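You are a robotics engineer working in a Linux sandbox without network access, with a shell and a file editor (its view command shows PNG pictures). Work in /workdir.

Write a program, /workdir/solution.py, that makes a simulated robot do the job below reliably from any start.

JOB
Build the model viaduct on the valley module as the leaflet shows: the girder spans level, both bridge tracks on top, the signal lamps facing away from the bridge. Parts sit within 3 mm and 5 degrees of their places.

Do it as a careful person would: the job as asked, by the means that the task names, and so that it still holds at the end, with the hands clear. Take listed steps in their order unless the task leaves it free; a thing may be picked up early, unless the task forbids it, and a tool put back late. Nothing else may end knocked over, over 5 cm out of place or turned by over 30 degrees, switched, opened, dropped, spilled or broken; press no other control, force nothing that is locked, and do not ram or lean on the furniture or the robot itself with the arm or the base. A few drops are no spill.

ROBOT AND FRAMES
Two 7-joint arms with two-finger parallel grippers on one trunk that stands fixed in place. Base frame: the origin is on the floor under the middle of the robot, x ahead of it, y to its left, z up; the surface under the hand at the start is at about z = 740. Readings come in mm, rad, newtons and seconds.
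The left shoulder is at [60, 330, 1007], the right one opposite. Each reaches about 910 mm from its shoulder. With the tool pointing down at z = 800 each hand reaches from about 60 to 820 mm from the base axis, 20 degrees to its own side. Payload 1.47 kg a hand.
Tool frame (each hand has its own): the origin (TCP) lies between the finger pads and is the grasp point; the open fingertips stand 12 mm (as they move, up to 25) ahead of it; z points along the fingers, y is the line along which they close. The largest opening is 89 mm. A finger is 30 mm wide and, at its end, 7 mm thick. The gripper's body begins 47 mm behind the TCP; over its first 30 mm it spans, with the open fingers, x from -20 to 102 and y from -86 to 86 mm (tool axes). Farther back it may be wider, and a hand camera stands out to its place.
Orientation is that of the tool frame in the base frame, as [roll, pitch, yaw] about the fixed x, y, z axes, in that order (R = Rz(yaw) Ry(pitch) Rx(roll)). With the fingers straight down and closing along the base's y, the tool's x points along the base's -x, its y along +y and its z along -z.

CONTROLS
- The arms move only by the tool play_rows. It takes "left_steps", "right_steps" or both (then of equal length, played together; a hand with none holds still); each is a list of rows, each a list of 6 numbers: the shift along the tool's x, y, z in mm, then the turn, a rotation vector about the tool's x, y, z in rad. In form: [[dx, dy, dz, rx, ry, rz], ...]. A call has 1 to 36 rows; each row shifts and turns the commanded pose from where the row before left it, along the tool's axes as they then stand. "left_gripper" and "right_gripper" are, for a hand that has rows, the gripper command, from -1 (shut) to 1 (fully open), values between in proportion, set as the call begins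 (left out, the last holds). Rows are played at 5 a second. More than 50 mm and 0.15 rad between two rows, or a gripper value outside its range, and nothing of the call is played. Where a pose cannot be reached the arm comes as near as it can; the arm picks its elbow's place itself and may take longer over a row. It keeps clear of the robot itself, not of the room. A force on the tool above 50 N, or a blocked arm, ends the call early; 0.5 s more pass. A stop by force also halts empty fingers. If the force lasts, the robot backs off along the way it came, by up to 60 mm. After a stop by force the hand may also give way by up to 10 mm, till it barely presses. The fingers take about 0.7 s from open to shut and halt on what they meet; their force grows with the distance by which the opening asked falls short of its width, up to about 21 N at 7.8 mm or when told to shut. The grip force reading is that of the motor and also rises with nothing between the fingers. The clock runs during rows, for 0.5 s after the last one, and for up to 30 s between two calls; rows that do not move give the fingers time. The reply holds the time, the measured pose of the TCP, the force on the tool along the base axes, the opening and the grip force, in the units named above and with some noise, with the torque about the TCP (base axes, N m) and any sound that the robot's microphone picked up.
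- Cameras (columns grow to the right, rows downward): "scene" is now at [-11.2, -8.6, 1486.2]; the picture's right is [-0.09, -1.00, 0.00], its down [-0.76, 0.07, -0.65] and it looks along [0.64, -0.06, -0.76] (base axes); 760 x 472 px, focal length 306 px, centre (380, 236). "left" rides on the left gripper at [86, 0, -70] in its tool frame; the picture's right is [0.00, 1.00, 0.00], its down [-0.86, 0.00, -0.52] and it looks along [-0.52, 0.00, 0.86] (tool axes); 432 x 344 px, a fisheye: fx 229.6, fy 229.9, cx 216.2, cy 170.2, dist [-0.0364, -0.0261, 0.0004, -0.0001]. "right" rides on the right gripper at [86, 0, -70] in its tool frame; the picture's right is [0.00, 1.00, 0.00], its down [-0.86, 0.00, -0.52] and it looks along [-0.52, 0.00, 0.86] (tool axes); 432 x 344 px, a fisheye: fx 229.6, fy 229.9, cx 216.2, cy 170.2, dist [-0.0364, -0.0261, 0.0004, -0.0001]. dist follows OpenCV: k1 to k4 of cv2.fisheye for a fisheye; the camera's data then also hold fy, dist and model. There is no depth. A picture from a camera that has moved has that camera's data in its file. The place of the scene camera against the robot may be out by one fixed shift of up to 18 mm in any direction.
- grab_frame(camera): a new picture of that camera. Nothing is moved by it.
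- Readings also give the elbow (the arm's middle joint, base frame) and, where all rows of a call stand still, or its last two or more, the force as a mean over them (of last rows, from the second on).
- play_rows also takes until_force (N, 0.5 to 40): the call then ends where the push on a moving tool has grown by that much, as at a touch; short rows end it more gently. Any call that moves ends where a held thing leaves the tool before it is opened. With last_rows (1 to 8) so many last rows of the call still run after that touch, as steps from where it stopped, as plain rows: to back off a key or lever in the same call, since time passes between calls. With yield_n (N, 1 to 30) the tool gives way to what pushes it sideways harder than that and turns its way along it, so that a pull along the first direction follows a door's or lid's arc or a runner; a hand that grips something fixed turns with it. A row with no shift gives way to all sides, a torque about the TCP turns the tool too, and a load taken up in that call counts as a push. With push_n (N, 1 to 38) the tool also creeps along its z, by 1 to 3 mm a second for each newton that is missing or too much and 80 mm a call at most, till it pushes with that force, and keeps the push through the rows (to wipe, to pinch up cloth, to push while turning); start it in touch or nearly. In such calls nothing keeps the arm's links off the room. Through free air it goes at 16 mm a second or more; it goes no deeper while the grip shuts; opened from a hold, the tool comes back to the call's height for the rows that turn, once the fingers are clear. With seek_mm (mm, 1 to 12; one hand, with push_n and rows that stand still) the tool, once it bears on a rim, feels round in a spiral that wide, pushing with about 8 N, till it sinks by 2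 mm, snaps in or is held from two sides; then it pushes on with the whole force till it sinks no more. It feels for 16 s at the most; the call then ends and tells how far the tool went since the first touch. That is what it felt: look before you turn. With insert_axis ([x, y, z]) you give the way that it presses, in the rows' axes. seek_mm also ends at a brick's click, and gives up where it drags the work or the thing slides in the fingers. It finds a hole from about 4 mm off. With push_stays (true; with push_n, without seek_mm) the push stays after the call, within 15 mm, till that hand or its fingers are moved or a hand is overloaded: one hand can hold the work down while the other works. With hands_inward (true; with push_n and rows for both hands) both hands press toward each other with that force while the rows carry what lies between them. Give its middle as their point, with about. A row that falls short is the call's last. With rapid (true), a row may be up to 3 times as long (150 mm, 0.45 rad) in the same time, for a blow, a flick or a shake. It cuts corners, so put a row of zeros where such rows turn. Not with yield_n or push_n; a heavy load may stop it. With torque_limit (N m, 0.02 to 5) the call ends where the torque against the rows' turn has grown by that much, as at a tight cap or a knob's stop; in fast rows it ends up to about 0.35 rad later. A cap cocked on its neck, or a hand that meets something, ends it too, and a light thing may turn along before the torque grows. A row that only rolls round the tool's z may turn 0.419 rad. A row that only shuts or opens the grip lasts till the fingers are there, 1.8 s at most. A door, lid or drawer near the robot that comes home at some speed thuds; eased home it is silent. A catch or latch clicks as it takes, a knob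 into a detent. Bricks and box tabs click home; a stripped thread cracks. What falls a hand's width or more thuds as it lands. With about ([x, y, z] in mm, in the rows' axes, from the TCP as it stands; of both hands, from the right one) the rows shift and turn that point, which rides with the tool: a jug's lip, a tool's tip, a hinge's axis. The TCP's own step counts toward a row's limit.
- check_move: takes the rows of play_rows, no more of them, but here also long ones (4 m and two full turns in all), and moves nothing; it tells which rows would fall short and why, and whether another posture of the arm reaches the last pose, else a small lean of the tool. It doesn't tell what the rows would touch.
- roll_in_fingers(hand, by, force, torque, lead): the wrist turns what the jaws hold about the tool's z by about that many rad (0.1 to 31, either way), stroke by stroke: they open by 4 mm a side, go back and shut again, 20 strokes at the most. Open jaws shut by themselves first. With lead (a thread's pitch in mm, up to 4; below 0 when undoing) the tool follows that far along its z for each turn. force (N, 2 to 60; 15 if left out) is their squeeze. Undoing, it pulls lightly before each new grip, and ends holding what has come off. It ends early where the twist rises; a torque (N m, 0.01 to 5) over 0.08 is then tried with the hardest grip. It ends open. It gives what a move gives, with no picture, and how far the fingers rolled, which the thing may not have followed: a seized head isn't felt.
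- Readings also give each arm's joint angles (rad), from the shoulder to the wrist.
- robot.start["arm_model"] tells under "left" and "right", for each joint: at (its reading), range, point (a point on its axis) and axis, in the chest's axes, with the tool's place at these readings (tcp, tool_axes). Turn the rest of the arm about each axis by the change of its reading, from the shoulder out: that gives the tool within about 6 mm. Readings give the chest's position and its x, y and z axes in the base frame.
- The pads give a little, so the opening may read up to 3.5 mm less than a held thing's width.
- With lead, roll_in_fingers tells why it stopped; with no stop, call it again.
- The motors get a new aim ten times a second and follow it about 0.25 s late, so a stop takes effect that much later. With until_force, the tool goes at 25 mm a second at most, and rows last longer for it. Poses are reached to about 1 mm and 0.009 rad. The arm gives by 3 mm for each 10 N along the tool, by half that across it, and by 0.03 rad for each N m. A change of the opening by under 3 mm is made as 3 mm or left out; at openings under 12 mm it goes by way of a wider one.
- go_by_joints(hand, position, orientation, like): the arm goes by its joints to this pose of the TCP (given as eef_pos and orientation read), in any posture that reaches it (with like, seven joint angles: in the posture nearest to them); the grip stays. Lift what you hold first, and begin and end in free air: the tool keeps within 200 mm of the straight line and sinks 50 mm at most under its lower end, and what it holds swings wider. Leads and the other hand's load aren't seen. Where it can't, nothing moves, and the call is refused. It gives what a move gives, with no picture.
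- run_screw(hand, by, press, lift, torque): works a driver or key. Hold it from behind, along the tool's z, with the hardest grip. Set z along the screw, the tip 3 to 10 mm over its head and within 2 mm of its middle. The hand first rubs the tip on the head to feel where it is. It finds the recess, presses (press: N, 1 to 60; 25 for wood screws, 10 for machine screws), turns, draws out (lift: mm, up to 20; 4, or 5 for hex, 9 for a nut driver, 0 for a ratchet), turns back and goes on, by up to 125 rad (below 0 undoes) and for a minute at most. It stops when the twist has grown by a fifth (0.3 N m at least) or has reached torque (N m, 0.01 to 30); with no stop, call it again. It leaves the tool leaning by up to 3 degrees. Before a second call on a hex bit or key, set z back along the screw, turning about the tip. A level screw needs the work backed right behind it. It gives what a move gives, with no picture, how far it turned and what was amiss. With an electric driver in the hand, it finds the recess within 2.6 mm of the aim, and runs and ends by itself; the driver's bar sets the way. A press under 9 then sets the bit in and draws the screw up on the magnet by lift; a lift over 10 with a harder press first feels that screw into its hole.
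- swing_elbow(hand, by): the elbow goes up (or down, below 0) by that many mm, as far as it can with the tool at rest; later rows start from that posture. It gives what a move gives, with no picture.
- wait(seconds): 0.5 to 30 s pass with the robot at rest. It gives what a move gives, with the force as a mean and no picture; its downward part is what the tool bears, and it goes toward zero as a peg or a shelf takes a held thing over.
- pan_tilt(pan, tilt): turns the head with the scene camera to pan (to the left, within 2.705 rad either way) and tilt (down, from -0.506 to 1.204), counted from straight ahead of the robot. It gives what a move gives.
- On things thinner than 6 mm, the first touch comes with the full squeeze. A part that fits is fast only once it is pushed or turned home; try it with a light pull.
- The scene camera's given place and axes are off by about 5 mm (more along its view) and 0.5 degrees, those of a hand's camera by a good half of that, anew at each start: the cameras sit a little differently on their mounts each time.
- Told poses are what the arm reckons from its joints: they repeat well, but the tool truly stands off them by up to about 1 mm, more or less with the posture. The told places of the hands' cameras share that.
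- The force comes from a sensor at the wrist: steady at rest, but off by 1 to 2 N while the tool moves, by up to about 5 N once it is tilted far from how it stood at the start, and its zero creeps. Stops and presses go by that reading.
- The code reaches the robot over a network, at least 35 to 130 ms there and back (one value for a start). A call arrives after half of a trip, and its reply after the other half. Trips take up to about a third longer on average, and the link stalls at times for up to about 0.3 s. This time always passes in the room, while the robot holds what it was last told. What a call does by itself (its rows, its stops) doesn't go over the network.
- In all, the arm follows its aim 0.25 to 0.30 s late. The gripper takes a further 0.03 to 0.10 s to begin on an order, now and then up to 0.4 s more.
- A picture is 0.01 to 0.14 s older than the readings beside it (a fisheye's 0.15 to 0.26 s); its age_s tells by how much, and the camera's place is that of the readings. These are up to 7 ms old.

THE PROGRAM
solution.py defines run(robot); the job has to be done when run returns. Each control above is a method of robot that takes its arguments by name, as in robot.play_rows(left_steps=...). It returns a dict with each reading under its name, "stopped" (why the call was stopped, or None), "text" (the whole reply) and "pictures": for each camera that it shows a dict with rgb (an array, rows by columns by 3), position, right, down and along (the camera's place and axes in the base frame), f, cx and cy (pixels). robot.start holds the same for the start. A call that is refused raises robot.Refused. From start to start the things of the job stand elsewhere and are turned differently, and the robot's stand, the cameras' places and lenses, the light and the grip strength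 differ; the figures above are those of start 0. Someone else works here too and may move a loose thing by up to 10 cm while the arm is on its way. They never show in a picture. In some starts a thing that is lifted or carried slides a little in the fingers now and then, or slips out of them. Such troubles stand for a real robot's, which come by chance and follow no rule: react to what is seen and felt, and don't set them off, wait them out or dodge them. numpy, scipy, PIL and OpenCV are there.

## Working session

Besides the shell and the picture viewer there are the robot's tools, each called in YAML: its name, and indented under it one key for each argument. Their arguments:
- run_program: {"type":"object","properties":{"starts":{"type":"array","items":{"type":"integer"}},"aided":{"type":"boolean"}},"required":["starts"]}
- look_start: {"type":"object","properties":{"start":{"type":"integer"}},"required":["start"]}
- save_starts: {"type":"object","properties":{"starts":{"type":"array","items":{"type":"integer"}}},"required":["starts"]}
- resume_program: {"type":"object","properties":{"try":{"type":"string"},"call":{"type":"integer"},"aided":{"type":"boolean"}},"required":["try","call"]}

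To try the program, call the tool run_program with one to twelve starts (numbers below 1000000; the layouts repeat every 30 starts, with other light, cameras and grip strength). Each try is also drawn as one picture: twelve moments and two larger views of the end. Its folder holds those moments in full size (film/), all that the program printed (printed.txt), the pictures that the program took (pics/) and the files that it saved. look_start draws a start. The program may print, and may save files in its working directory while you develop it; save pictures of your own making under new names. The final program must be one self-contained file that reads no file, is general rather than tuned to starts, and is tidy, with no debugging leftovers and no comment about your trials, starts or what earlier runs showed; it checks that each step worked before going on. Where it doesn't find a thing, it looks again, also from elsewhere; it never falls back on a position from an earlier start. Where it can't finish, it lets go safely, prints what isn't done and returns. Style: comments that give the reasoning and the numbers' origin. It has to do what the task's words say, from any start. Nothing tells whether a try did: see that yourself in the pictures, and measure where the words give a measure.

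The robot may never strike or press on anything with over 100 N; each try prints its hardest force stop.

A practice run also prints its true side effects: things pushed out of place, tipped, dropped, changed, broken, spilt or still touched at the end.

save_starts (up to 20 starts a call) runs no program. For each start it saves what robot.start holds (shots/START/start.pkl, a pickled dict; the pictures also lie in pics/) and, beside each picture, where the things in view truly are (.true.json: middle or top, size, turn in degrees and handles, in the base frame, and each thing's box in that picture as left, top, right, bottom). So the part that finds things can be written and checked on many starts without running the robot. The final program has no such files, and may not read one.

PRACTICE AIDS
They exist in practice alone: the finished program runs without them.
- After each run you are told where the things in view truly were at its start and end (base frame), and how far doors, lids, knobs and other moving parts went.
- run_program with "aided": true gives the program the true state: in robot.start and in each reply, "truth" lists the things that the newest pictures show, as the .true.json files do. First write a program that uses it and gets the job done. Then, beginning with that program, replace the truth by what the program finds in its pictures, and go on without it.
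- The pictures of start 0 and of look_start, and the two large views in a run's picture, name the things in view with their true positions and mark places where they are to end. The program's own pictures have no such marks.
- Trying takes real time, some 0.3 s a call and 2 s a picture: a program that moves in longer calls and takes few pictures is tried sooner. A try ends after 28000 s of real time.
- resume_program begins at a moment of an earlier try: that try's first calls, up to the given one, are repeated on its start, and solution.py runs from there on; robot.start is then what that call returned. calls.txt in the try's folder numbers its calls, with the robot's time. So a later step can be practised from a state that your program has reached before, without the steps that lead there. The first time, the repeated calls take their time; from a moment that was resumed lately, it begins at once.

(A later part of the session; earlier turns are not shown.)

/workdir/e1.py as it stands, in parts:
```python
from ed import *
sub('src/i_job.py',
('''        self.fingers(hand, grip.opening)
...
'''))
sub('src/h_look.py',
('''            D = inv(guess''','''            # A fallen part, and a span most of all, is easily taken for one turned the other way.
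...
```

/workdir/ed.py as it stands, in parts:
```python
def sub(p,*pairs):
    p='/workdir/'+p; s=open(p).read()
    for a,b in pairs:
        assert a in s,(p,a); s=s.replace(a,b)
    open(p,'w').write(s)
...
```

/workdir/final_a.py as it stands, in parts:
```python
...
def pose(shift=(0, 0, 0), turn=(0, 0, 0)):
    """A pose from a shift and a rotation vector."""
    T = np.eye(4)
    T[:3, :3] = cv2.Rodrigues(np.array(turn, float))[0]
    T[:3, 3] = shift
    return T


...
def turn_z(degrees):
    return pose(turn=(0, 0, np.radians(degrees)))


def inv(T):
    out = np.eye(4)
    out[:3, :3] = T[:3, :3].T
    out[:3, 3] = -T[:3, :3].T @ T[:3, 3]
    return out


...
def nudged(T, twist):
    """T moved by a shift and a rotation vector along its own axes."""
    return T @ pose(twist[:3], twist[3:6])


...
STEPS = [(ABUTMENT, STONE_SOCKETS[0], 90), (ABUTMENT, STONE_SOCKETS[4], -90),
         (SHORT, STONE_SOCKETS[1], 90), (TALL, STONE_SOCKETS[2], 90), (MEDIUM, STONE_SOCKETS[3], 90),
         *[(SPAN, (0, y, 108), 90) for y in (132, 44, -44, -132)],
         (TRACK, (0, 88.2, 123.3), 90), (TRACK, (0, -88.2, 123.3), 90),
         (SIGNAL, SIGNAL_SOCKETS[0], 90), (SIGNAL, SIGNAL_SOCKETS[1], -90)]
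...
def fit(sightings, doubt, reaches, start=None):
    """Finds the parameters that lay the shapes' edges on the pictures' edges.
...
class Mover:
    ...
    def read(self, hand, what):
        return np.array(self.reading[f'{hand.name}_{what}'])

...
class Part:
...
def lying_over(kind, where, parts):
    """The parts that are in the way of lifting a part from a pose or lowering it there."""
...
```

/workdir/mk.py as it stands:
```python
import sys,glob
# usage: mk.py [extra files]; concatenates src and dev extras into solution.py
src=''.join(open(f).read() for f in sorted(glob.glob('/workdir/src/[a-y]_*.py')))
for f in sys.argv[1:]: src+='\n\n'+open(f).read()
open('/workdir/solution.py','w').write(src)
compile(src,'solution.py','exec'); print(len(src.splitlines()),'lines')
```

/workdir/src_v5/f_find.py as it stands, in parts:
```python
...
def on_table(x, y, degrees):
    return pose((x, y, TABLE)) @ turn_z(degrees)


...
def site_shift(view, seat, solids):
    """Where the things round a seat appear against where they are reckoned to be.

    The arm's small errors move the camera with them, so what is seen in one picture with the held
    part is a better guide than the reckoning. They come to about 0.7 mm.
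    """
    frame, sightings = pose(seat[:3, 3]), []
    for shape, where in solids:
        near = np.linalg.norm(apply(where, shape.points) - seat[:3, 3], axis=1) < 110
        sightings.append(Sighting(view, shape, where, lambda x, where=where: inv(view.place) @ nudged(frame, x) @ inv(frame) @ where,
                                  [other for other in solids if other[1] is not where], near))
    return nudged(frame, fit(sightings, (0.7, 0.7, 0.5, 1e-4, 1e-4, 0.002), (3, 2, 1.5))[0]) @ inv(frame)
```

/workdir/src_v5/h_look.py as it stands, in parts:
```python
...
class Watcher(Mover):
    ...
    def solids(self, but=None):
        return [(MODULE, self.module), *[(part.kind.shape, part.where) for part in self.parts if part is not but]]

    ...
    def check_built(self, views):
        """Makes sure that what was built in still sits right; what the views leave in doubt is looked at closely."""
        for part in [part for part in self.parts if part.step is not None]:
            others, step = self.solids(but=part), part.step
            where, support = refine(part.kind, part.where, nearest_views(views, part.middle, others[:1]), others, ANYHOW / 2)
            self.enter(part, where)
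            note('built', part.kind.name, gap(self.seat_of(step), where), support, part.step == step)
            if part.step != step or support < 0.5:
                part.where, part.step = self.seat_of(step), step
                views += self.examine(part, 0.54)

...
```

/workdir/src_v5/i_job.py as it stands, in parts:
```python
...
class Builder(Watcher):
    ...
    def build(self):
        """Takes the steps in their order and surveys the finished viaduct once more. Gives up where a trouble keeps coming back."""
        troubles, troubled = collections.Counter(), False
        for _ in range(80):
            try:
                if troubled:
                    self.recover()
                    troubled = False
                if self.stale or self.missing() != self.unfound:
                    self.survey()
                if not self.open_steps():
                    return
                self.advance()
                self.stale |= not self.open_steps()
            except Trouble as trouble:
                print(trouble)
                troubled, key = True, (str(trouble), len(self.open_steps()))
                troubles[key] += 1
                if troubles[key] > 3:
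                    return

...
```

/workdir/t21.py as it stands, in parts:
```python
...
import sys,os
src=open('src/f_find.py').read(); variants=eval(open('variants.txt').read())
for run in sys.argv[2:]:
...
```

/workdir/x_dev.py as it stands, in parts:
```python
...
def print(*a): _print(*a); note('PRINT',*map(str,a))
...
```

```bash
cd /workdir; cat ed.py; python3 - <<'E'
from ed import *
sub('src/f_find.py',
("""    part is a better guide than the reckoning. They come to about 0.7 mm.
""","""    part is a better guide than the reckoning. They come to about 0.7 mm, but in some postures to 2 mm,
    which is 5 px from close by; so edges are sought both near and that far, and the better fit is taken.
"""),
("""    return nudged(frame, fit(sightings, (0.7, 0.7, 0.5, 1e-4, 1e-4, 0.002), (3, 2, 1.5))[0]) @ inv(frame)
""","""    fits = [fit(sightings, (0.7, 0.7, 0.5, 1e-4, 1e-4, 0.002), reaches) for reaches in ((3, 2, 1.5), (5, 4, 3, 2, 1.5))]
    return nudged(frame, max(fits, key=lambda found: found[1])[0]) @ inv(frame)
"""))
sub('src/h_look.py',
("""        for part in [part for part in self.parts if part.step is not None]:
            others, step = self.solids(but=part), part.step
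""","""        for part in sorted((part for part in self.parts if part.step is not None), key=lambda part: -part.step):
            others, step = self.solids(but=part), part.step
            # A covered part shows too few edges to be measured; had it moved, what rests on it would not sit right.
            if lying_over(part.kind, part.where, [other for other in self.parts if other.step is not None and other.step > step]):
                continue
"""))
sub('src/i_job.py',("if troubles[key] > 3:","if troubles[key] > 5:"))
E
OMP_NUM_THREADS=1 python3 - <<'E'
exec(open('/workdir/dev.py').read())
mod=on_table(600,-40,0); P=[]
for s,(k,a,d) in enumerate(STEPS):
    p=Part(k,mod@pose(a)@turn_z(d)); p.step=s; P.append(p)
for p in P: print(p.step,p.kind.name,[o.step for o in lying_over(p.kind,p.where,[o for o in P if o.step>p.step])])
E
```

```text
def sub(p,*pairs):
    p='/workdir/'+p; s=open(p).read()
    for a,b in pairs:
        assert a in s,(p,a); s=s.replace(a,b)
    open(p,'w').write(s)
def between(p,a,b):
    s=open('/workdir/'+p).read(); i=s.index(a); return s[i:s.index(b,i)] if b else s[i:]
0 abutment [5, 9]
1 abutment [8, 10]
2 short pier [5, 6, 9]
3 tall pier [6, 7, 9, 10]
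4 medium pier [7, 8, 10]
5 girder span [9]
6 girder span [9]
7 girder span [10]
8 girder span [10]
9 bridge track []
10 bridge track []
11 signal []
12 signal []
```

```bash
cd /workdir; python3 mk.py x_dev.py
```

```text
2081 lines
```

run_program:
  starts: [90,91,92,93,94,95,96,97,98,99]

```text
start 90: the program ran to its end; ended at 1154 s after 731 calls; force stops 0; side effects: none; picture: runs/045_start90/film.png
truly, at the start (base frame, mm): short stone pier middle [586.0, -340.0, 774.0], turned 27.0 degrees; tall stone pier middle [542.0, 171.0, 790.0], turned 159.0 degrees; medium stone pier middle [785.0, 269.0, 782.0], turned -19.0 degrees; stone abutment middle [480.0, 254.0, 770.0], turned -146.0 degrees; bridge track middle [483.0, 50.0, 745.0], turned -90.0 degrees; track signal middle [559.0, 267.0, 781.0], turned -159.0 degrees; stone abutment middle [785.0, -327.0, 770.0], turned -30.0 degrees; bridge track middle [482.0, -143.0, 745.0], turned -99.0 degrees; track signal middle [547.0, -247.0, 781.0], turned -145.0 degrees; girder span middle [656.0, 327.0, 750.0], turned -176.0 degrees; girder span middle [556.0, 61.0, 750.0], turned -97.0 degrees; girder span middle [483.0, -351.0, 750.0], turned -78.0 degrees; girder span middle [710.0, -364.0, 750.0], turned 70.0 degrees; valley module middle [647.0, -40.0, 808.0], turned -90.0 degrees; viaduct leaflet middle [782.0, -40.0, 885.0], turned -90.0 degrees; wheelset middle [530.0, 374.0, 754.0], turned -90.0 degrees
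truly, at the end (base frame, mm): short stone pier middle [647.0, 48.0, 820.0], turned 90.0 degrees; tall stone pier middle [647.0, -40.0, 804.0], turned -90.0 degrees; medium stone pier middle [647.0, -128.0, 812.0], turned -90.0 degrees; stone abutment middle [647.0, 136.0, 842.0], turned 90.0 degrees; bridge track middle [647.0, 49.0, 868.0], turned -90.0 degrees; track signal middle [614.0, 169.0, 909.0], turned 89.0 degrees; stone abutment middle [647.0, -216.0, 842.0], turned -90.0 degrees; bridge track middle [647.0, -129.0, 868.0], turned -90.0 degrees; track signal middle [680.0, -249.0, 909.0], turned -88.0 degrees; girder span middle [648.0, 92.0, 858.0], turned -90.0 degrees; girder span middle [647.0, 4.0, 858.0], turned -90.0 degrees; girder span middle [647.0, -84.0, 858.0], turned -90.0 degrees; girder span middle [647.0, -172.0, 858.0], turned 90.0 degrees; green lead middle [364.0, -519.0, 743.0]; green plug middle [478.0, -490.0, 746.0], turned -90.0 degrees; green plug middle [478.0, -548.0, 746.0], turned -90.0 degrees
the girder span has been moved
the girder span slipped out of the fingers

start 91: the program ran to its end; ended at 869 s after 562 calls; force stops 0; side effects: none; picture: runs/045_start91/film.png
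truly, at the start (base frame, mm): short stone pier middle [728.0, -315.0, 774.0], turned -7.0 degrees; tall stone pier middle [729.0, 274.0, 790.0], turned 146.0 degrees; medium stone pier middle [603.0, 323.0, 782.0], turned -58.0 degrees; stone abutment middle [694.0, 350.0, 770.0], turned 168.0 degrees; bridge track middle [430.0, 55.0, 745.0], turned -100.0 degrees; track signal middle [491.0, 264.0, 781.0], turned 155.0 degrees; stone abutment middle [660.0, -332.0, 770.0], turned -24.0 degrees; bridge track middle [419.0, -156.0, 745.0], turned -82.0 degrees; track signal middle [428.0, -276.0, 781.0], turned 175.0 degrees; girder span middle [501.0, 130.0, 750.0], turned -96.0 degrees; girder span middle [570.0, 240.0, 750.0], turned 13.0 degrees; girder span middle [502.0, -159.0, 750.0], turned -78.0 degrees; girder span middle [543.0, -356.0, 750.0], turned -126.0 degrees; valley module middle [597.0, -40.0, 808.0], turned -90.0 degrees; viaduct leaflet middle [732.0, -40.0, 885.0], turned -90.0 degrees; wheelset middle [480.0, 374.0, 754.0], turned -90.0 degrees
truly, at the end (base frame, mm): short stone pier middle [597.0, 48.0, 820.0], turned -90.0 degrees; tall stone pier middle [597.0, -40.0, 804.0], turned 90.0 degrees; medium stone pier middle [597.0, -128.0, 812.0], turned 90.0 degrees; stone abutment middle [597.0, 136.0, 842.0], turned 90.0 degrees; bridge track middle [598.0, 48.0, 868.0], turned -90.0 degrees; track signal middle [564.0, 169.0, 909.0], turned 93.0 degrees; stone abutment middle [597.0, -216.0, 842.0], turned -90.0 degrees; bridge track middle [597.0, -129.0, 868.0], turned -90.0 degrees; track signal middle [630.0, -250.0, 909.0], turned -90.0 degrees; girder span middle [597.0, 4.0, 858.0], turned -90.0 degrees; girder span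 middle [597.0, 91.0, 858.0], turned 90.0 degrees; girder span middle [597.0, -84.0, 858.0], turned -90.0 degrees; girder span middle [597.0, -172.0, 858.0], turned -90.0 degrees; green lead middle [314.0, -519.0, 743.0]; green plug middle [428.0, -490.0, 746.0], turned -90.0 degrees; green plug middle [428.0, -548.0, 746.0], turned -90.0 degrees

start 92: the program ran to its end; ended at 918 s after 620 calls; force stops 0; side effects: none; picture: runs/045_start92/film.png
truly, at the start (base frame, mm): short stone pier middle [428.0, -466.0, 774.0], turned -35.0 degrees; tall stone pier middle [588.0, 137.0, 790.0], turned -80.0 degrees; medium stone pier middle [522.0, 159.0, 782.0], turned -149.0 degrees; stone abutment middle [387.0, 200.0, 770.0], turned 97.0 degrees; bridge track middle [374.0, -48.0, 745.0], turned -92.0 degrees; track signal middle [406.0, 117.0, 781.0], turned -164.0 degrees; stone abutment middle [373.0, -454.0, 770.0], turned -90.0 degrees; bridge track middle [395.0, -258.0, 745.0], turned -90.0 degrees; track signal middle [453.0, -282.0, 781.0], turned -172.0 degrees; girder span middle [660.0, 210.0, 750.0], turned 47.0 degrees; girder span middle [438.0, -32.0, 750.0], turned 70.0 degrees; girder span middle [449.0, -181.0, 750.0], turned -78.0 degrees; girder span middle [518.0, -450.0, 750.0], turned -35.0 degrees; valley module middle [547.0, -140.0, 808.0], turned -90.0 degrees; viaduct leaflet middle [682.0, -140.0, 885.0], turned -90.0 degrees; green plug middle [378.0, -590.0, 746.0], turned -90.0 degrees
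truly, at the end (base frame, mm): short stone pier middle [547.0, -52.0, 820.0], turned -90.0 degrees; tall stone pier middle [547.0, -140.0, 804.0], turned 90.0 degrees; medium stone pier middle [547.0, -228.0, 812.0], turned -90.0 degrees; stone abutment middle [547.0, 36.0, 842.0], turned 90.0 degrees; bridge track middle [548.0, -52.0, 868.0], turned -90.0 degrees; track signal middle [514.0, 69.0, 909.0], turned 91.0 degrees; stone abutment middle [547.0, -316.0, 842.0], turned -90.0 degrees; bridge track middle [547.0, -229.0, 868.0], turned -90.0 degrees; track signal middle [580.0, -349.0, 909.0], turned -91.0 degrees; girder span middle [547.0, -9.0, 858.0], turned 90.0 degrees; girder span middle [547.0, -96.0, 858.0], turned 90.0 degrees; girder span middle [547.0, -184.0, 858.0], turned -90.0 degrees; girder span middle [547.0, -272.0, 858.0], turned -90.0 degrees; wheelset middle [430.0, 406.0, 754.0], turned -90.0 degrees; wheelset middle [430.0, 361.0, 754.0], turned -90.0 degrees; green plug middle [378.0, -590.0, 746.0], turned -90.0 degrees
the girder span has been moved

start 93: the program ran to its end; ended at 1319 s after 853 calls; force stops 0; side effects: none; picture: runs/045_start93/film.png
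truly, at the start (base frame, mm): short stone pier middle [600.0, -299.0, 774.0], turned 82.0 degrees; tall stone pier middle [594.0, 228.0, 790.0], turned 168.0 degrees; medium stone pier middle [726.0, 246.0, 782.0], turned 103.0 degrees; stone abutment middle [587.0, 303.0, 770.0], turned -90.0 degrees; bridge track middle [495.0, 48.0, 745.0], turned -90.0 degrees; track signal middle [518.0, 273.0, 781.0], turned -167.0 degrees; stone abutment middle [477.0, -361.0, 770.0], turned 83.0 degrees; bridge track middle [482.0, -169.0, 745.0], turned -89.0 degrees; track signal middle [551.0, -347.0, 781.0], turned 163.0 degrees; girder span middle [549.0, 147.0, 750.0], turned -92.0 degrees; girder span middle [554.0, 23.0, 750.0], turned -88.0 degrees; girder span middle [539.0, -100.0, 750.0], turned -87.0 degrees; girder span middle [699.0, -364.0, 750.0], turned 62.0 degrees; green plug middle [478.0, -490.0, 746.0], turned -90.0 degrees; green lead middle [364.0, -519.0, 743.0]; valley module middle [647.0, -40.0, 808.0], turned -90.0 degrees
truly, at the end (base frame, mm): short stone pier middle [647.0, 48.0, 820.0], turned 90.0 degrees; tall stone pier middle [647.0, -40.0, 804.0], turned -90.0 degrees; medium stone pier middle [647.0, -128.0, 812.0], turned 90.0 degrees; stone abutment middle [647.0, 136.0, 842.0], turned 90.0 degrees; bridge track middle [647.0, 49.0, 868.0], turned -90.0 degrees; track signal middle [614.0, 169.0, 909.0], turned 90.0 degrees; stone abutment middle [647.0, -216.0, 842.0], turned -90.0 degrees; bridge track middle [647.0, -129.0, 868.0], turned -90.0 degrees; track signal middle [680.0, -249.0, 909.0], turned -90.0 degrees; girder span middle [648.0, 92.0, 858.0], turned -90.0 degrees; girder span middle [647.0, 4.0, 858.0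], turned -90.0 degrees; girder span middle [647.0, -84.0, 858.0], turned -90.0 degrees; girder span middle [647.0, -172.0, 858.0], turned 90.0 degrees; green lead middle [364.0, -519.0, 743.0]; green plug middle [478.0, -490.0, 746.0], turned -90.0 degrees; green plug middle [478.0, -548.0, 746.0], turned -90.0 degrees
the abutment slipped out of the fingers
the abutment slipped out of the fingers
the girder span has been moved
the signal slipped out of the fingers

start 94: the program ran to its end; ended at 1113 s after 704 calls; force stops 0; side effects: none; picture: runs/045_start94/film.png
truly, at the start (base frame, mm): short stone pier middle [690.0, -338.0, 774.0], turned 101.0 degrees; tall stone pier middle [662.0, 317.0, 790.0], turned -15.0 degrees; medium stone pier middle [581.0, 233.0, 782.0], turned -1.0 degrees; stone abutment middle [487.0, 196.0, 770.0], turned 134.0 degrees; bridge track middle [452.0, 49.0, 745.0], turned -88.0 degrees; track signal middle [405.0, 131.0, 781.0], turned 178.0 degrees; stone abutment middle [512.0, -250.0, 770.0], turned 173.0 degrees; bridge track middle [436.0, -163.0, 745.0], turned -92.0 degrees; track signal middle [454.0, -337.0, 781.0], turned -169.0 degrees; girder span middle [479.0, 280.0, 750.0], turned -61.0 degrees; girder span middle [511.0, 19.0, 750.0], turned 97.0 degrees; girder span middle [515.0, -140.0, 750.0], turned -86.0 degrees; girder span middle [547.0, -354.0, 750.0], turned 9.0 degrees; valley module middle [597.0, -40.0, 808.0], turned -90.0 degrees; wheelset middle [480.0, 374.0, 754.0], turned -90.0 degrees; viaduct leaflet middle [732.0, -40.0, 885.0], turned -90.0 degrees
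truly, at the end (base frame, mm): short stone pier middle [597.0, 47.0, 820.0], turned 90.0 degrees; tall stone pier middle [597.0, -40.0, 804.0], turned 90.0 degrees; medium stone pier middle [597.0, -128.0, 812.0], turned 90.0 degrees; stone abutment middle [597.0, 136.0, 842.0], turned 90.0 degrees; bridge track middle [597.0, 48.0, 868.0], turned -90.0 degrees; track signal middle [564.0, 168.0, 909.0], turned 89.0 degrees; stone abutment middle [597.0, -216.0, 842.0], turned -90.0 degrees; bridge track middle [597.0, -129.0, 868.0], turned -90.0 degrees; track signal middle [630.0, -250.0, 909.0], turned -90.0 degrees; girder span middle [597.0, 91.0, 858.0], turned -90.0 degrees; girder span middle [597.0, 4.0, 858.0], turned 90.0 degrees; girder span middle [597.0, -84.0, 858.0], turned -90.0 degrees; girder span middle [597.0, -172.0, 858.0], turned 90.0 degrees; green lead middle [314.0, -519.0, 743.0]; green plug middle [428.0, -490.0, 746.0], turned -90.0 degrees; green plug middle [428.0, -548.0, 746.0], turned -90.0 degrees
the signal slipped out of the fingers

start 95: the program ran to its end; ended at 906 s after 566 calls; force stops 0; side effects: none; picture: runs/045_start95/film.png
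truly, at the start (base frame, mm): short stone pier middle [674.0, -407.0, 774.0], turned 74.0 degrees; tall stone pier middle [506.0, 164.0, 790.0], turned -44.0 degrees; medium stone pier middle [813.0, 121.0, 782.0], turned 34.0 degrees; stone abutment middle [589.0, 171.0, 770.0], turned 146.0 degrees; bridge track middle [471.0, -27.0, 745.0], turned -87.0 degrees; track signal middle [520.0, 118.0, 781.0], turned 174.0 degrees; stone abutment middle [477.0, -432.0, 770.0], turned 164.0 degrees; bridge track middle [468.0, -266.0, 745.0], turned -93.0 degrees; track signal middle [529.0, -397.0, 781.0], turned -154.0 degrees; girder span middle [731.0, 228.0, 750.0], turned -99.0 degrees; girder span middle [547.0, -143.0, 750.0], turned -79.0 degrees; girder span middle [573.0, -468.0, 750.0], turned 67.0 degrees; girder span middle [550.0, -312.0, 750.0], turned -108.0 degrees; wheelset middle [530.0, 274.0, 754.0], turned -90.0 degrees; wheelset middle [530.0, 318.0, 754.0], turned -90.0 degrees; wheelset holder middle [530.0, 340.0, 743.0], turned -90.0 degrees
truly, at the end (base frame, mm): short stone pier middle [647.0, -53.0, 820.0], turned 90.0 degrees; tall stone pier middle [647.0, -141.0, 804.0], turned -90.0 degrees; medium stone pier middle [647.0, -228.0, 812.0], turned 90.0 degrees; stone abutment middle [647.0, 36.0, 842.0], turned 90.0 degrees; bridge track middle [647.0, -52.0, 868.0], turned -90.0 degrees; track signal middle [614.0, 69.0, 909.0], turned 90.0 degrees; stone abutment middle [647.0, -316.0, 842.0], turned -90.0 degrees; bridge track middle [647.0, -229.0, 868.0], turned -90.0 degrees; track signal middle [680.0, -350.0, 909.0], turned -90.0 degrees; girder span middle [647.0, -8.0, 858.0], turned 90.0 degrees; girder span middle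 [647.0, -96.0, 858.0], turned -90.0 degrees; girder span middle [647.0, -272.0, 858.0], turned 90.0 degrees; girder span middle [647.0, -184.0, 858.0], turned -90.0 degrees; green lead middle [364.0, -619.0, 743.0]; green plug middle [478.0, -590.0, 746.0], turned -90.0 degrees; wheelset middle [530.0, 406.0, 754.0], turned -90.0 degrees

start 96: the program ran to its end; ended at 1236 s after 797 calls; force stops 0; side effects: none; picture: runs/045_start96/film.png
truly, at the start (base frame, mm): short stone pier middle [646.0, -372.0, 774.0], turned -54.0 degrees; tall stone pier middle [517.0, 228.0, 790.0], turned 66.0 degrees; medium stone pier middle [766.0, 281.0, 782.0], turned -174.0 degrees; stone abutment middle [461.0, 196.0, 770.0], turned -174.0 degrees; bridge track middle [470.0, -1.0, 745.0], turned -85.0 degrees; track signal middle [562.0, 162.0, 781.0], turned 160.0 degrees; stone abutment middle [560.0, -337.0, 770.0], turned 140.0 degrees; bridge track middle [481.0, -197.0, 745.0], turned -99.0 degrees; track signal middle [571.0, -287.0, 781.0], turned -152.0 degrees; girder span middle [529.0, 77.0, 750.0], turned -95.0 degrees; girder span middle [545.0, -33.0, 750.0], turned -91.0 degrees; girder span middle [552.0, -166.0, 750.0], turned -105.0 degrees; girder span middle [526.0, -423.0, 750.0], turned -134.0 degrees; green plug middle [478.0, -540.0, 746.0], turned -90.0 degrees; valley module middle [647.0, -90.0, 808.0], turned -90.0 degrees; green plug middle [478.0, -598.0, 746.0], turned -90.0 degrees
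truly, at the end (base frame, mm): short stone pier middle [647.0, -3.0, 820.0], turned -90.0 degrees; tall stone pier middle [647.0, -91.0, 804.0], turned 90.0 degrees; medium stone pier middle [647.0, -178.0, 812.0], turned -90.0 degrees; stone abutment middle [647.0, 86.0, 842.0], turned 90.0 degrees; bridge track middle [647.0, -2.0, 868.0], turned -90.0 degrees; track signal middle [614.0, 118.0, 909.0], turned 91.0 degrees; stone abutment middle [647.0, -266.0, 842.0], turned -90.0 degrees; bridge track middle [648.0, -179.0, 868.0], turned -90.0 degrees; track signal middle [680.0, -299.0, 909.0], turned -90.0 degrees; girder span middle [647.0, 41.0, 858.0], turned 90.0 degrees; girder span middle [647.0, -46.0, 858.0], turned -90.0 degrees; girder span middle [647.0, -134.0, 858.0], turned -90.0 degrees; girder span middle [647.0, -222.0, 858.0], turned -90.0 degrees; green lead middle [364.0, -569.0, 743.0]; green plug middle [478.0, -540.0, 746.0], turned -90.0 degrees; wheelset middle [530.0, 456.0, 754.0], turned -90.0 degrees
the medium pier slipped out of the fingers
the bridge track slipped out of the fingers

start 97: the program ran to its end; ended at 992 s after 622 calls; force stops 0; side effects: none; picture: runs/045_start97/film.png
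truly, at the start (base frame, mm): short stone pier middle [627.0, -348.0, 774.0], turned -177.0 degrees; tall stone pier middle [574.0, 233.0, 790.0], turned -101.0 degrees; medium stone pier middle [563.0, 288.0, 782.0], turned 151.0 degrees; stone abutment middle [536.0, 182.0, 770.0], turned 96.0 degrees; bridge track middle [469.0, 52.0, 745.0], turned -87.0 degrees; track signal middle [480.0, 208.0, 781.0], turned 172.0 degrees; stone abutment middle [675.0, -425.0, 770.0], turned 120.0 degrees; bridge track middle [486.0, -144.0, 745.0], turned -90.0 degrees; track signal middle [483.0, -302.0, 781.0], turned 144.0 degrees; girder span middle [743.0, 340.0, 750.0], turned -127.0 degrees; girder span middle [547.0, 12.0, 750.0], turned -86.0 degrees; girder span middle [547.0, -140.0, 750.0], turned -97.0 degrees; girder span middle [551.0, -275.0, 750.0], turned -70.0 degrees; valley module middle [647.0, -40.0, 808.0], turned -90.0 degrees; green plug middle [478.0, -490.0, 746.0], turned -90.0 degrees
truly, at the end (base frame, mm): short stone pier middle [647.0, 48.0, 820.0], turned 90.0 degrees; tall stone pier middle [647.0, -40.0, 804.0], turned -90.0 degrees; medium stone pier middle [647.0, -129.0, 812.0], turned 90.0 degrees; stone abutment middle [647.0, 135.0, 842.0], turned 90.0 degrees; bridge track middle [647.0, 48.0, 868.0], turned -90.0 degrees; track signal middle [614.0, 169.0, 909.0], turned 89.0 degrees; stone abutment middle [647.0, -216.0, 842.0], turned -90.0 degrees; bridge track middle [647.0, -129.0, 868.0], turned -90.0 degrees; track signal middle [680.0, -249.0, 909.0], turned -90.0 degrees; girder span middle [647.0, 91.0, 858.0], turned -90.0 degrees; girder span middle [647.0, 4.0, 858.0], turned -90.0 degrees; girder span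 middle [647.0, -84.0, 858.0], turned -90.0 degrees; girder span middle [647.0, -172.0, 858.0], turned -90.0 degrees; green lead middle [364.0, -519.0, 743.0]; green plug middle [478.0, -490.0, 746.0], turned -90.0 degrees; green plug middle [478.0, -548.0, 746.0], turned -90.0 degrees

start 98: the program ran to its end; ended at 946 s after 617 calls; force stops 0; side effects: none; picture: runs/045_start98/film.png
truly, at the start (base frame, mm): short stone pier middle [642.0, -318.0, 774.0], turned 44.0 degrees; tall stone pier middle [532.0, 300.0, 790.0], turned -159.0 degrees; medium stone pier middle [743.0, 241.0, 782.0], turned 4.0 degrees; stone abutment middle [728.0, 321.0, 770.0], turned -138.0 degrees; bridge track middle [492.0, 81.0, 745.0], turned -92.0 degrees; track signal middle [568.0, 238.0, 781.0], turned -171.0 degrees; stone abutment middle [495.0, -324.0, 770.0], turned -51.0 degrees; bridge track middle [484.0, -141.0, 745.0], turned -88.0 degrees; track signal middle [574.0, -325.0, 781.0], turned 166.0 degrees; girder span middle [554.0, 147.0, 750.0], turned -85.0 degrees; girder span middle [550.0, 18.0, 750.0], turned -89.0 degrees; girder span middle [542.0, -140.0, 750.0], turned -96.0 degrees; girder span middle [753.0, -355.0, 750.0], turned -43.0 degrees; valley module middle [647.0, -40.0, 808.0], turned -90.0 degrees; viaduct leaflet middle [782.0, -40.0, 885.0], turned -90.0 degrees; wheelset middle [530.0, 374.0, 754.0], turned -90.0 degrees
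truly, at the end (base frame, mm): short stone pier middle [647.0, 48.0, 820.0], turned 90.0 degrees; tall stone pier middle [647.0, -40.0, 804.0], turned -90.0 degrees; medium stone pier middle [647.0, -128.0, 812.0], turned 90.0 degrees; stone abutment middle [647.0, 136.0, 842.0], turned 90.0 degrees; bridge track middle [647.0, 48.0, 868.0], turned -90.0 degrees; track signal middle [614.0, 169.0, 909.0], turned 89.0 degrees; stone abutment middle [647.0, -216.0, 842.0], turned -90.0 degrees; bridge track middle [647.0, -129.0, 868.0], turned -90.0 degrees; track signal middle [680.0, -250.0, 909.0], turned -91.0 degrees; girder span middle [647.0, 92.0, 858.0], turned -90.0 degrees; girder span middle [647.0, 4.0, 858.0], turned -90.0 degrees; girder span middle [647.0, -84.0, 858.0], turned -90.0 degrees; girder span middle [647.0, -173.0, 858.0], turned -90.0 degrees; green lead middle [364.0, -519.0, 743.0]; green plug middle [478.0, -490.0, 746.0], turned -90.0 degrees; green plug middle [478.0, -548.0, 746.0], turned -90.0 degrees
the girder span has been moved

start 99: the program ran to its end; ended at 880 s after 568 calls; force stops 0; side effects: none; picture: runs/045_start99/film.png
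truly, at the start (base frame, mm): short stone pier middle [486.0, -386.0, 774.0], turned -88.0 degrees; tall stone pier middle [494.0, 278.0, 790.0], turned 11.0 degrees; medium stone pier middle [593.0, 248.0, 782.0], turned 25.0 degrees; stone abutment middle [767.0, 221.0, 770.0], turned 125.0 degrees; bridge track middle [459.0, 63.0, 745.0], turned -89.0 degrees; track signal middle [485.0, 209.0, 781.0], turned -165.0 degrees; stone abutment middle [464.0, -326.0, 770.0], turned 59.0 degrees; bridge track middle [466.0, -130.0, 745.0], turned -86.0 degrees; track signal middle [600.0, -360.0, 781.0], turned -173.0 degrees; girder span middle [651.0, 340.0, 750.0], turned 4.0 degrees; girder span middle [514.0, 58.0, 750.0], turned -97.0 degrees; girder span middle [554.0, -155.0, 750.0], turned 72.0 degrees; girder span middle [691.0, -329.0, 750.0], turned -9.0 degrees; valley module middle [647.0, -40.0, 808.0], turned -90.0 degrees; green plug middle [478.0, -490.0, 746.0], turned -90.0 degrees
truly, at the end (base frame, mm): short stone pier middle [647.0, 48.0, 820.0], turned -90.0 degrees; tall stone pier middle [647.0, -41.0, 804.0], turned -90.0 degrees; medium stone pier middle [647.0, -129.0, 812.0], turned 90.0 degrees; stone abutment middle [647.0, 135.0, 842.0], turned 90.0 degrees; bridge track middle [647.0, 48.0, 868.0], turned -90.0 degrees; track signal middle [614.0, 168.0, 909.0], turned 89.0 degrees; stone abutment middle [647.0, -216.0, 842.0], turned -90.0 degrees; bridge track middle [647.0, -129.0, 868.0], turned -90.0 degrees; track signal middle [680.0, -250.0, 909.0], turned -90.0 degrees; girder span middle [647.0, 92.0, 858.0], turned 90.0 degrees; girder span middle [647.0, 3.0, 858.0], turned -90.0 degrees; girder span middle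 [647.0, -84.0, 858.0], turned 90.0 degrees; girder span middle [647.0, -172.0, 858.0], turned -90.0 degrees; green lead middle [364.0, -519.0, 743.0]; green plug middle [478.0, -490.0, 746.0], turned -90.0 degrees; green plug middle [478.0, -548.0, 746.0], turned -90.0 degrees
```

```bash
cd /workdir; python3 notes.py 045_start9{0,1,2,3,4,5,6,7,8,9} | sed -e "s/ SLID\[[^]]*\]/ S/g"
```

```text
start90: <S > abul38/0#21 S abur24/10T#28 S LEFT(-0.7 -3.0 0.2|0.2 0.4 -0.1|0.78) . . . . girl28/0#62 conf [0.83, 0.12] <the girder span has been moved#64> <S > . . <the girder span slipped out of the fingers#95> <S > . girr28/0#123 S . bril31/0#139 S . sigl14/0#153 stuck 5.6 S . <S >
start91: <S > . . . tall38/10#42 S medl38/20#48 S . . . . . . sigl14/0#103 stuck 6.5,6.2,6.5 . <S >
start92: <S > . . . . . . girl28/0#63 conf [0.88, 0.26] <the girder span has been moved#65> <S > . . . bril31/0#109 S . sigl14/0#124 stuck 6.5 . <S >
start93: <S > . <the abutment slipped out of the fingers#24> <S > . <the abutment slipped out of the fingers#47> <S > . . . . . . girl3/0#109 conf [0.82, 0.14] <the girder span has been moved#111> <S > . girr28/0#139 S . . . . . <the signal slipped out of the fingers#179> <S > . <S >
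start94: <S > abul38/0T#21 . abur38/0T#34 . . tall38/0#54 S medl24/10#60 stuck 5.0 S . . . . . . . <the signal slipped out of the fingers#117> <S > sigl8/10T#137 hold 0.53 . . <S >
start95: <S > . . . talr38/0#42 S medl24/60T#48 LEFT(0.5 -2.1 -0.4|-0.1 -0.1 0.0|0.84) . girl28/0#61 S . . girr28/10#85 S . . . . <S >
start96: <S > . abur24/20T#28 S abur38/0#35 S shor38/10#42 S talr38/10#49 stuck 6.4 medl38/10T#56 <the medium pier slipped out of the fingers#59> <S med0.81[0.0,1.0,0.0] 0.76> medl20/20T#81 medl24/45T#87 medr38/0#93 S . . . . . <the bridge track slipped out of the fingers#135> <S > . . . . <S >
start97: <S > abul24/10T#21 abul38/0#27 S abur38/10T#34 . . . . . . . girr28/20T#91 . bril31/0#105 S . . . <S >
start98: <S > . . . . . . . girr28/10#71 conf [0.81, 0.22] <the girder span has been moved#73> <S > . . bril31/0#109 S . . . <S >
start99: <S > abul38/30T#21 S LEFT(-2.7 0.2 0.9|-0.1 0.1 -0.5|0.85) . . shor38/10#42 S . . . . . . . brir31/0#102 S . . <S >
```

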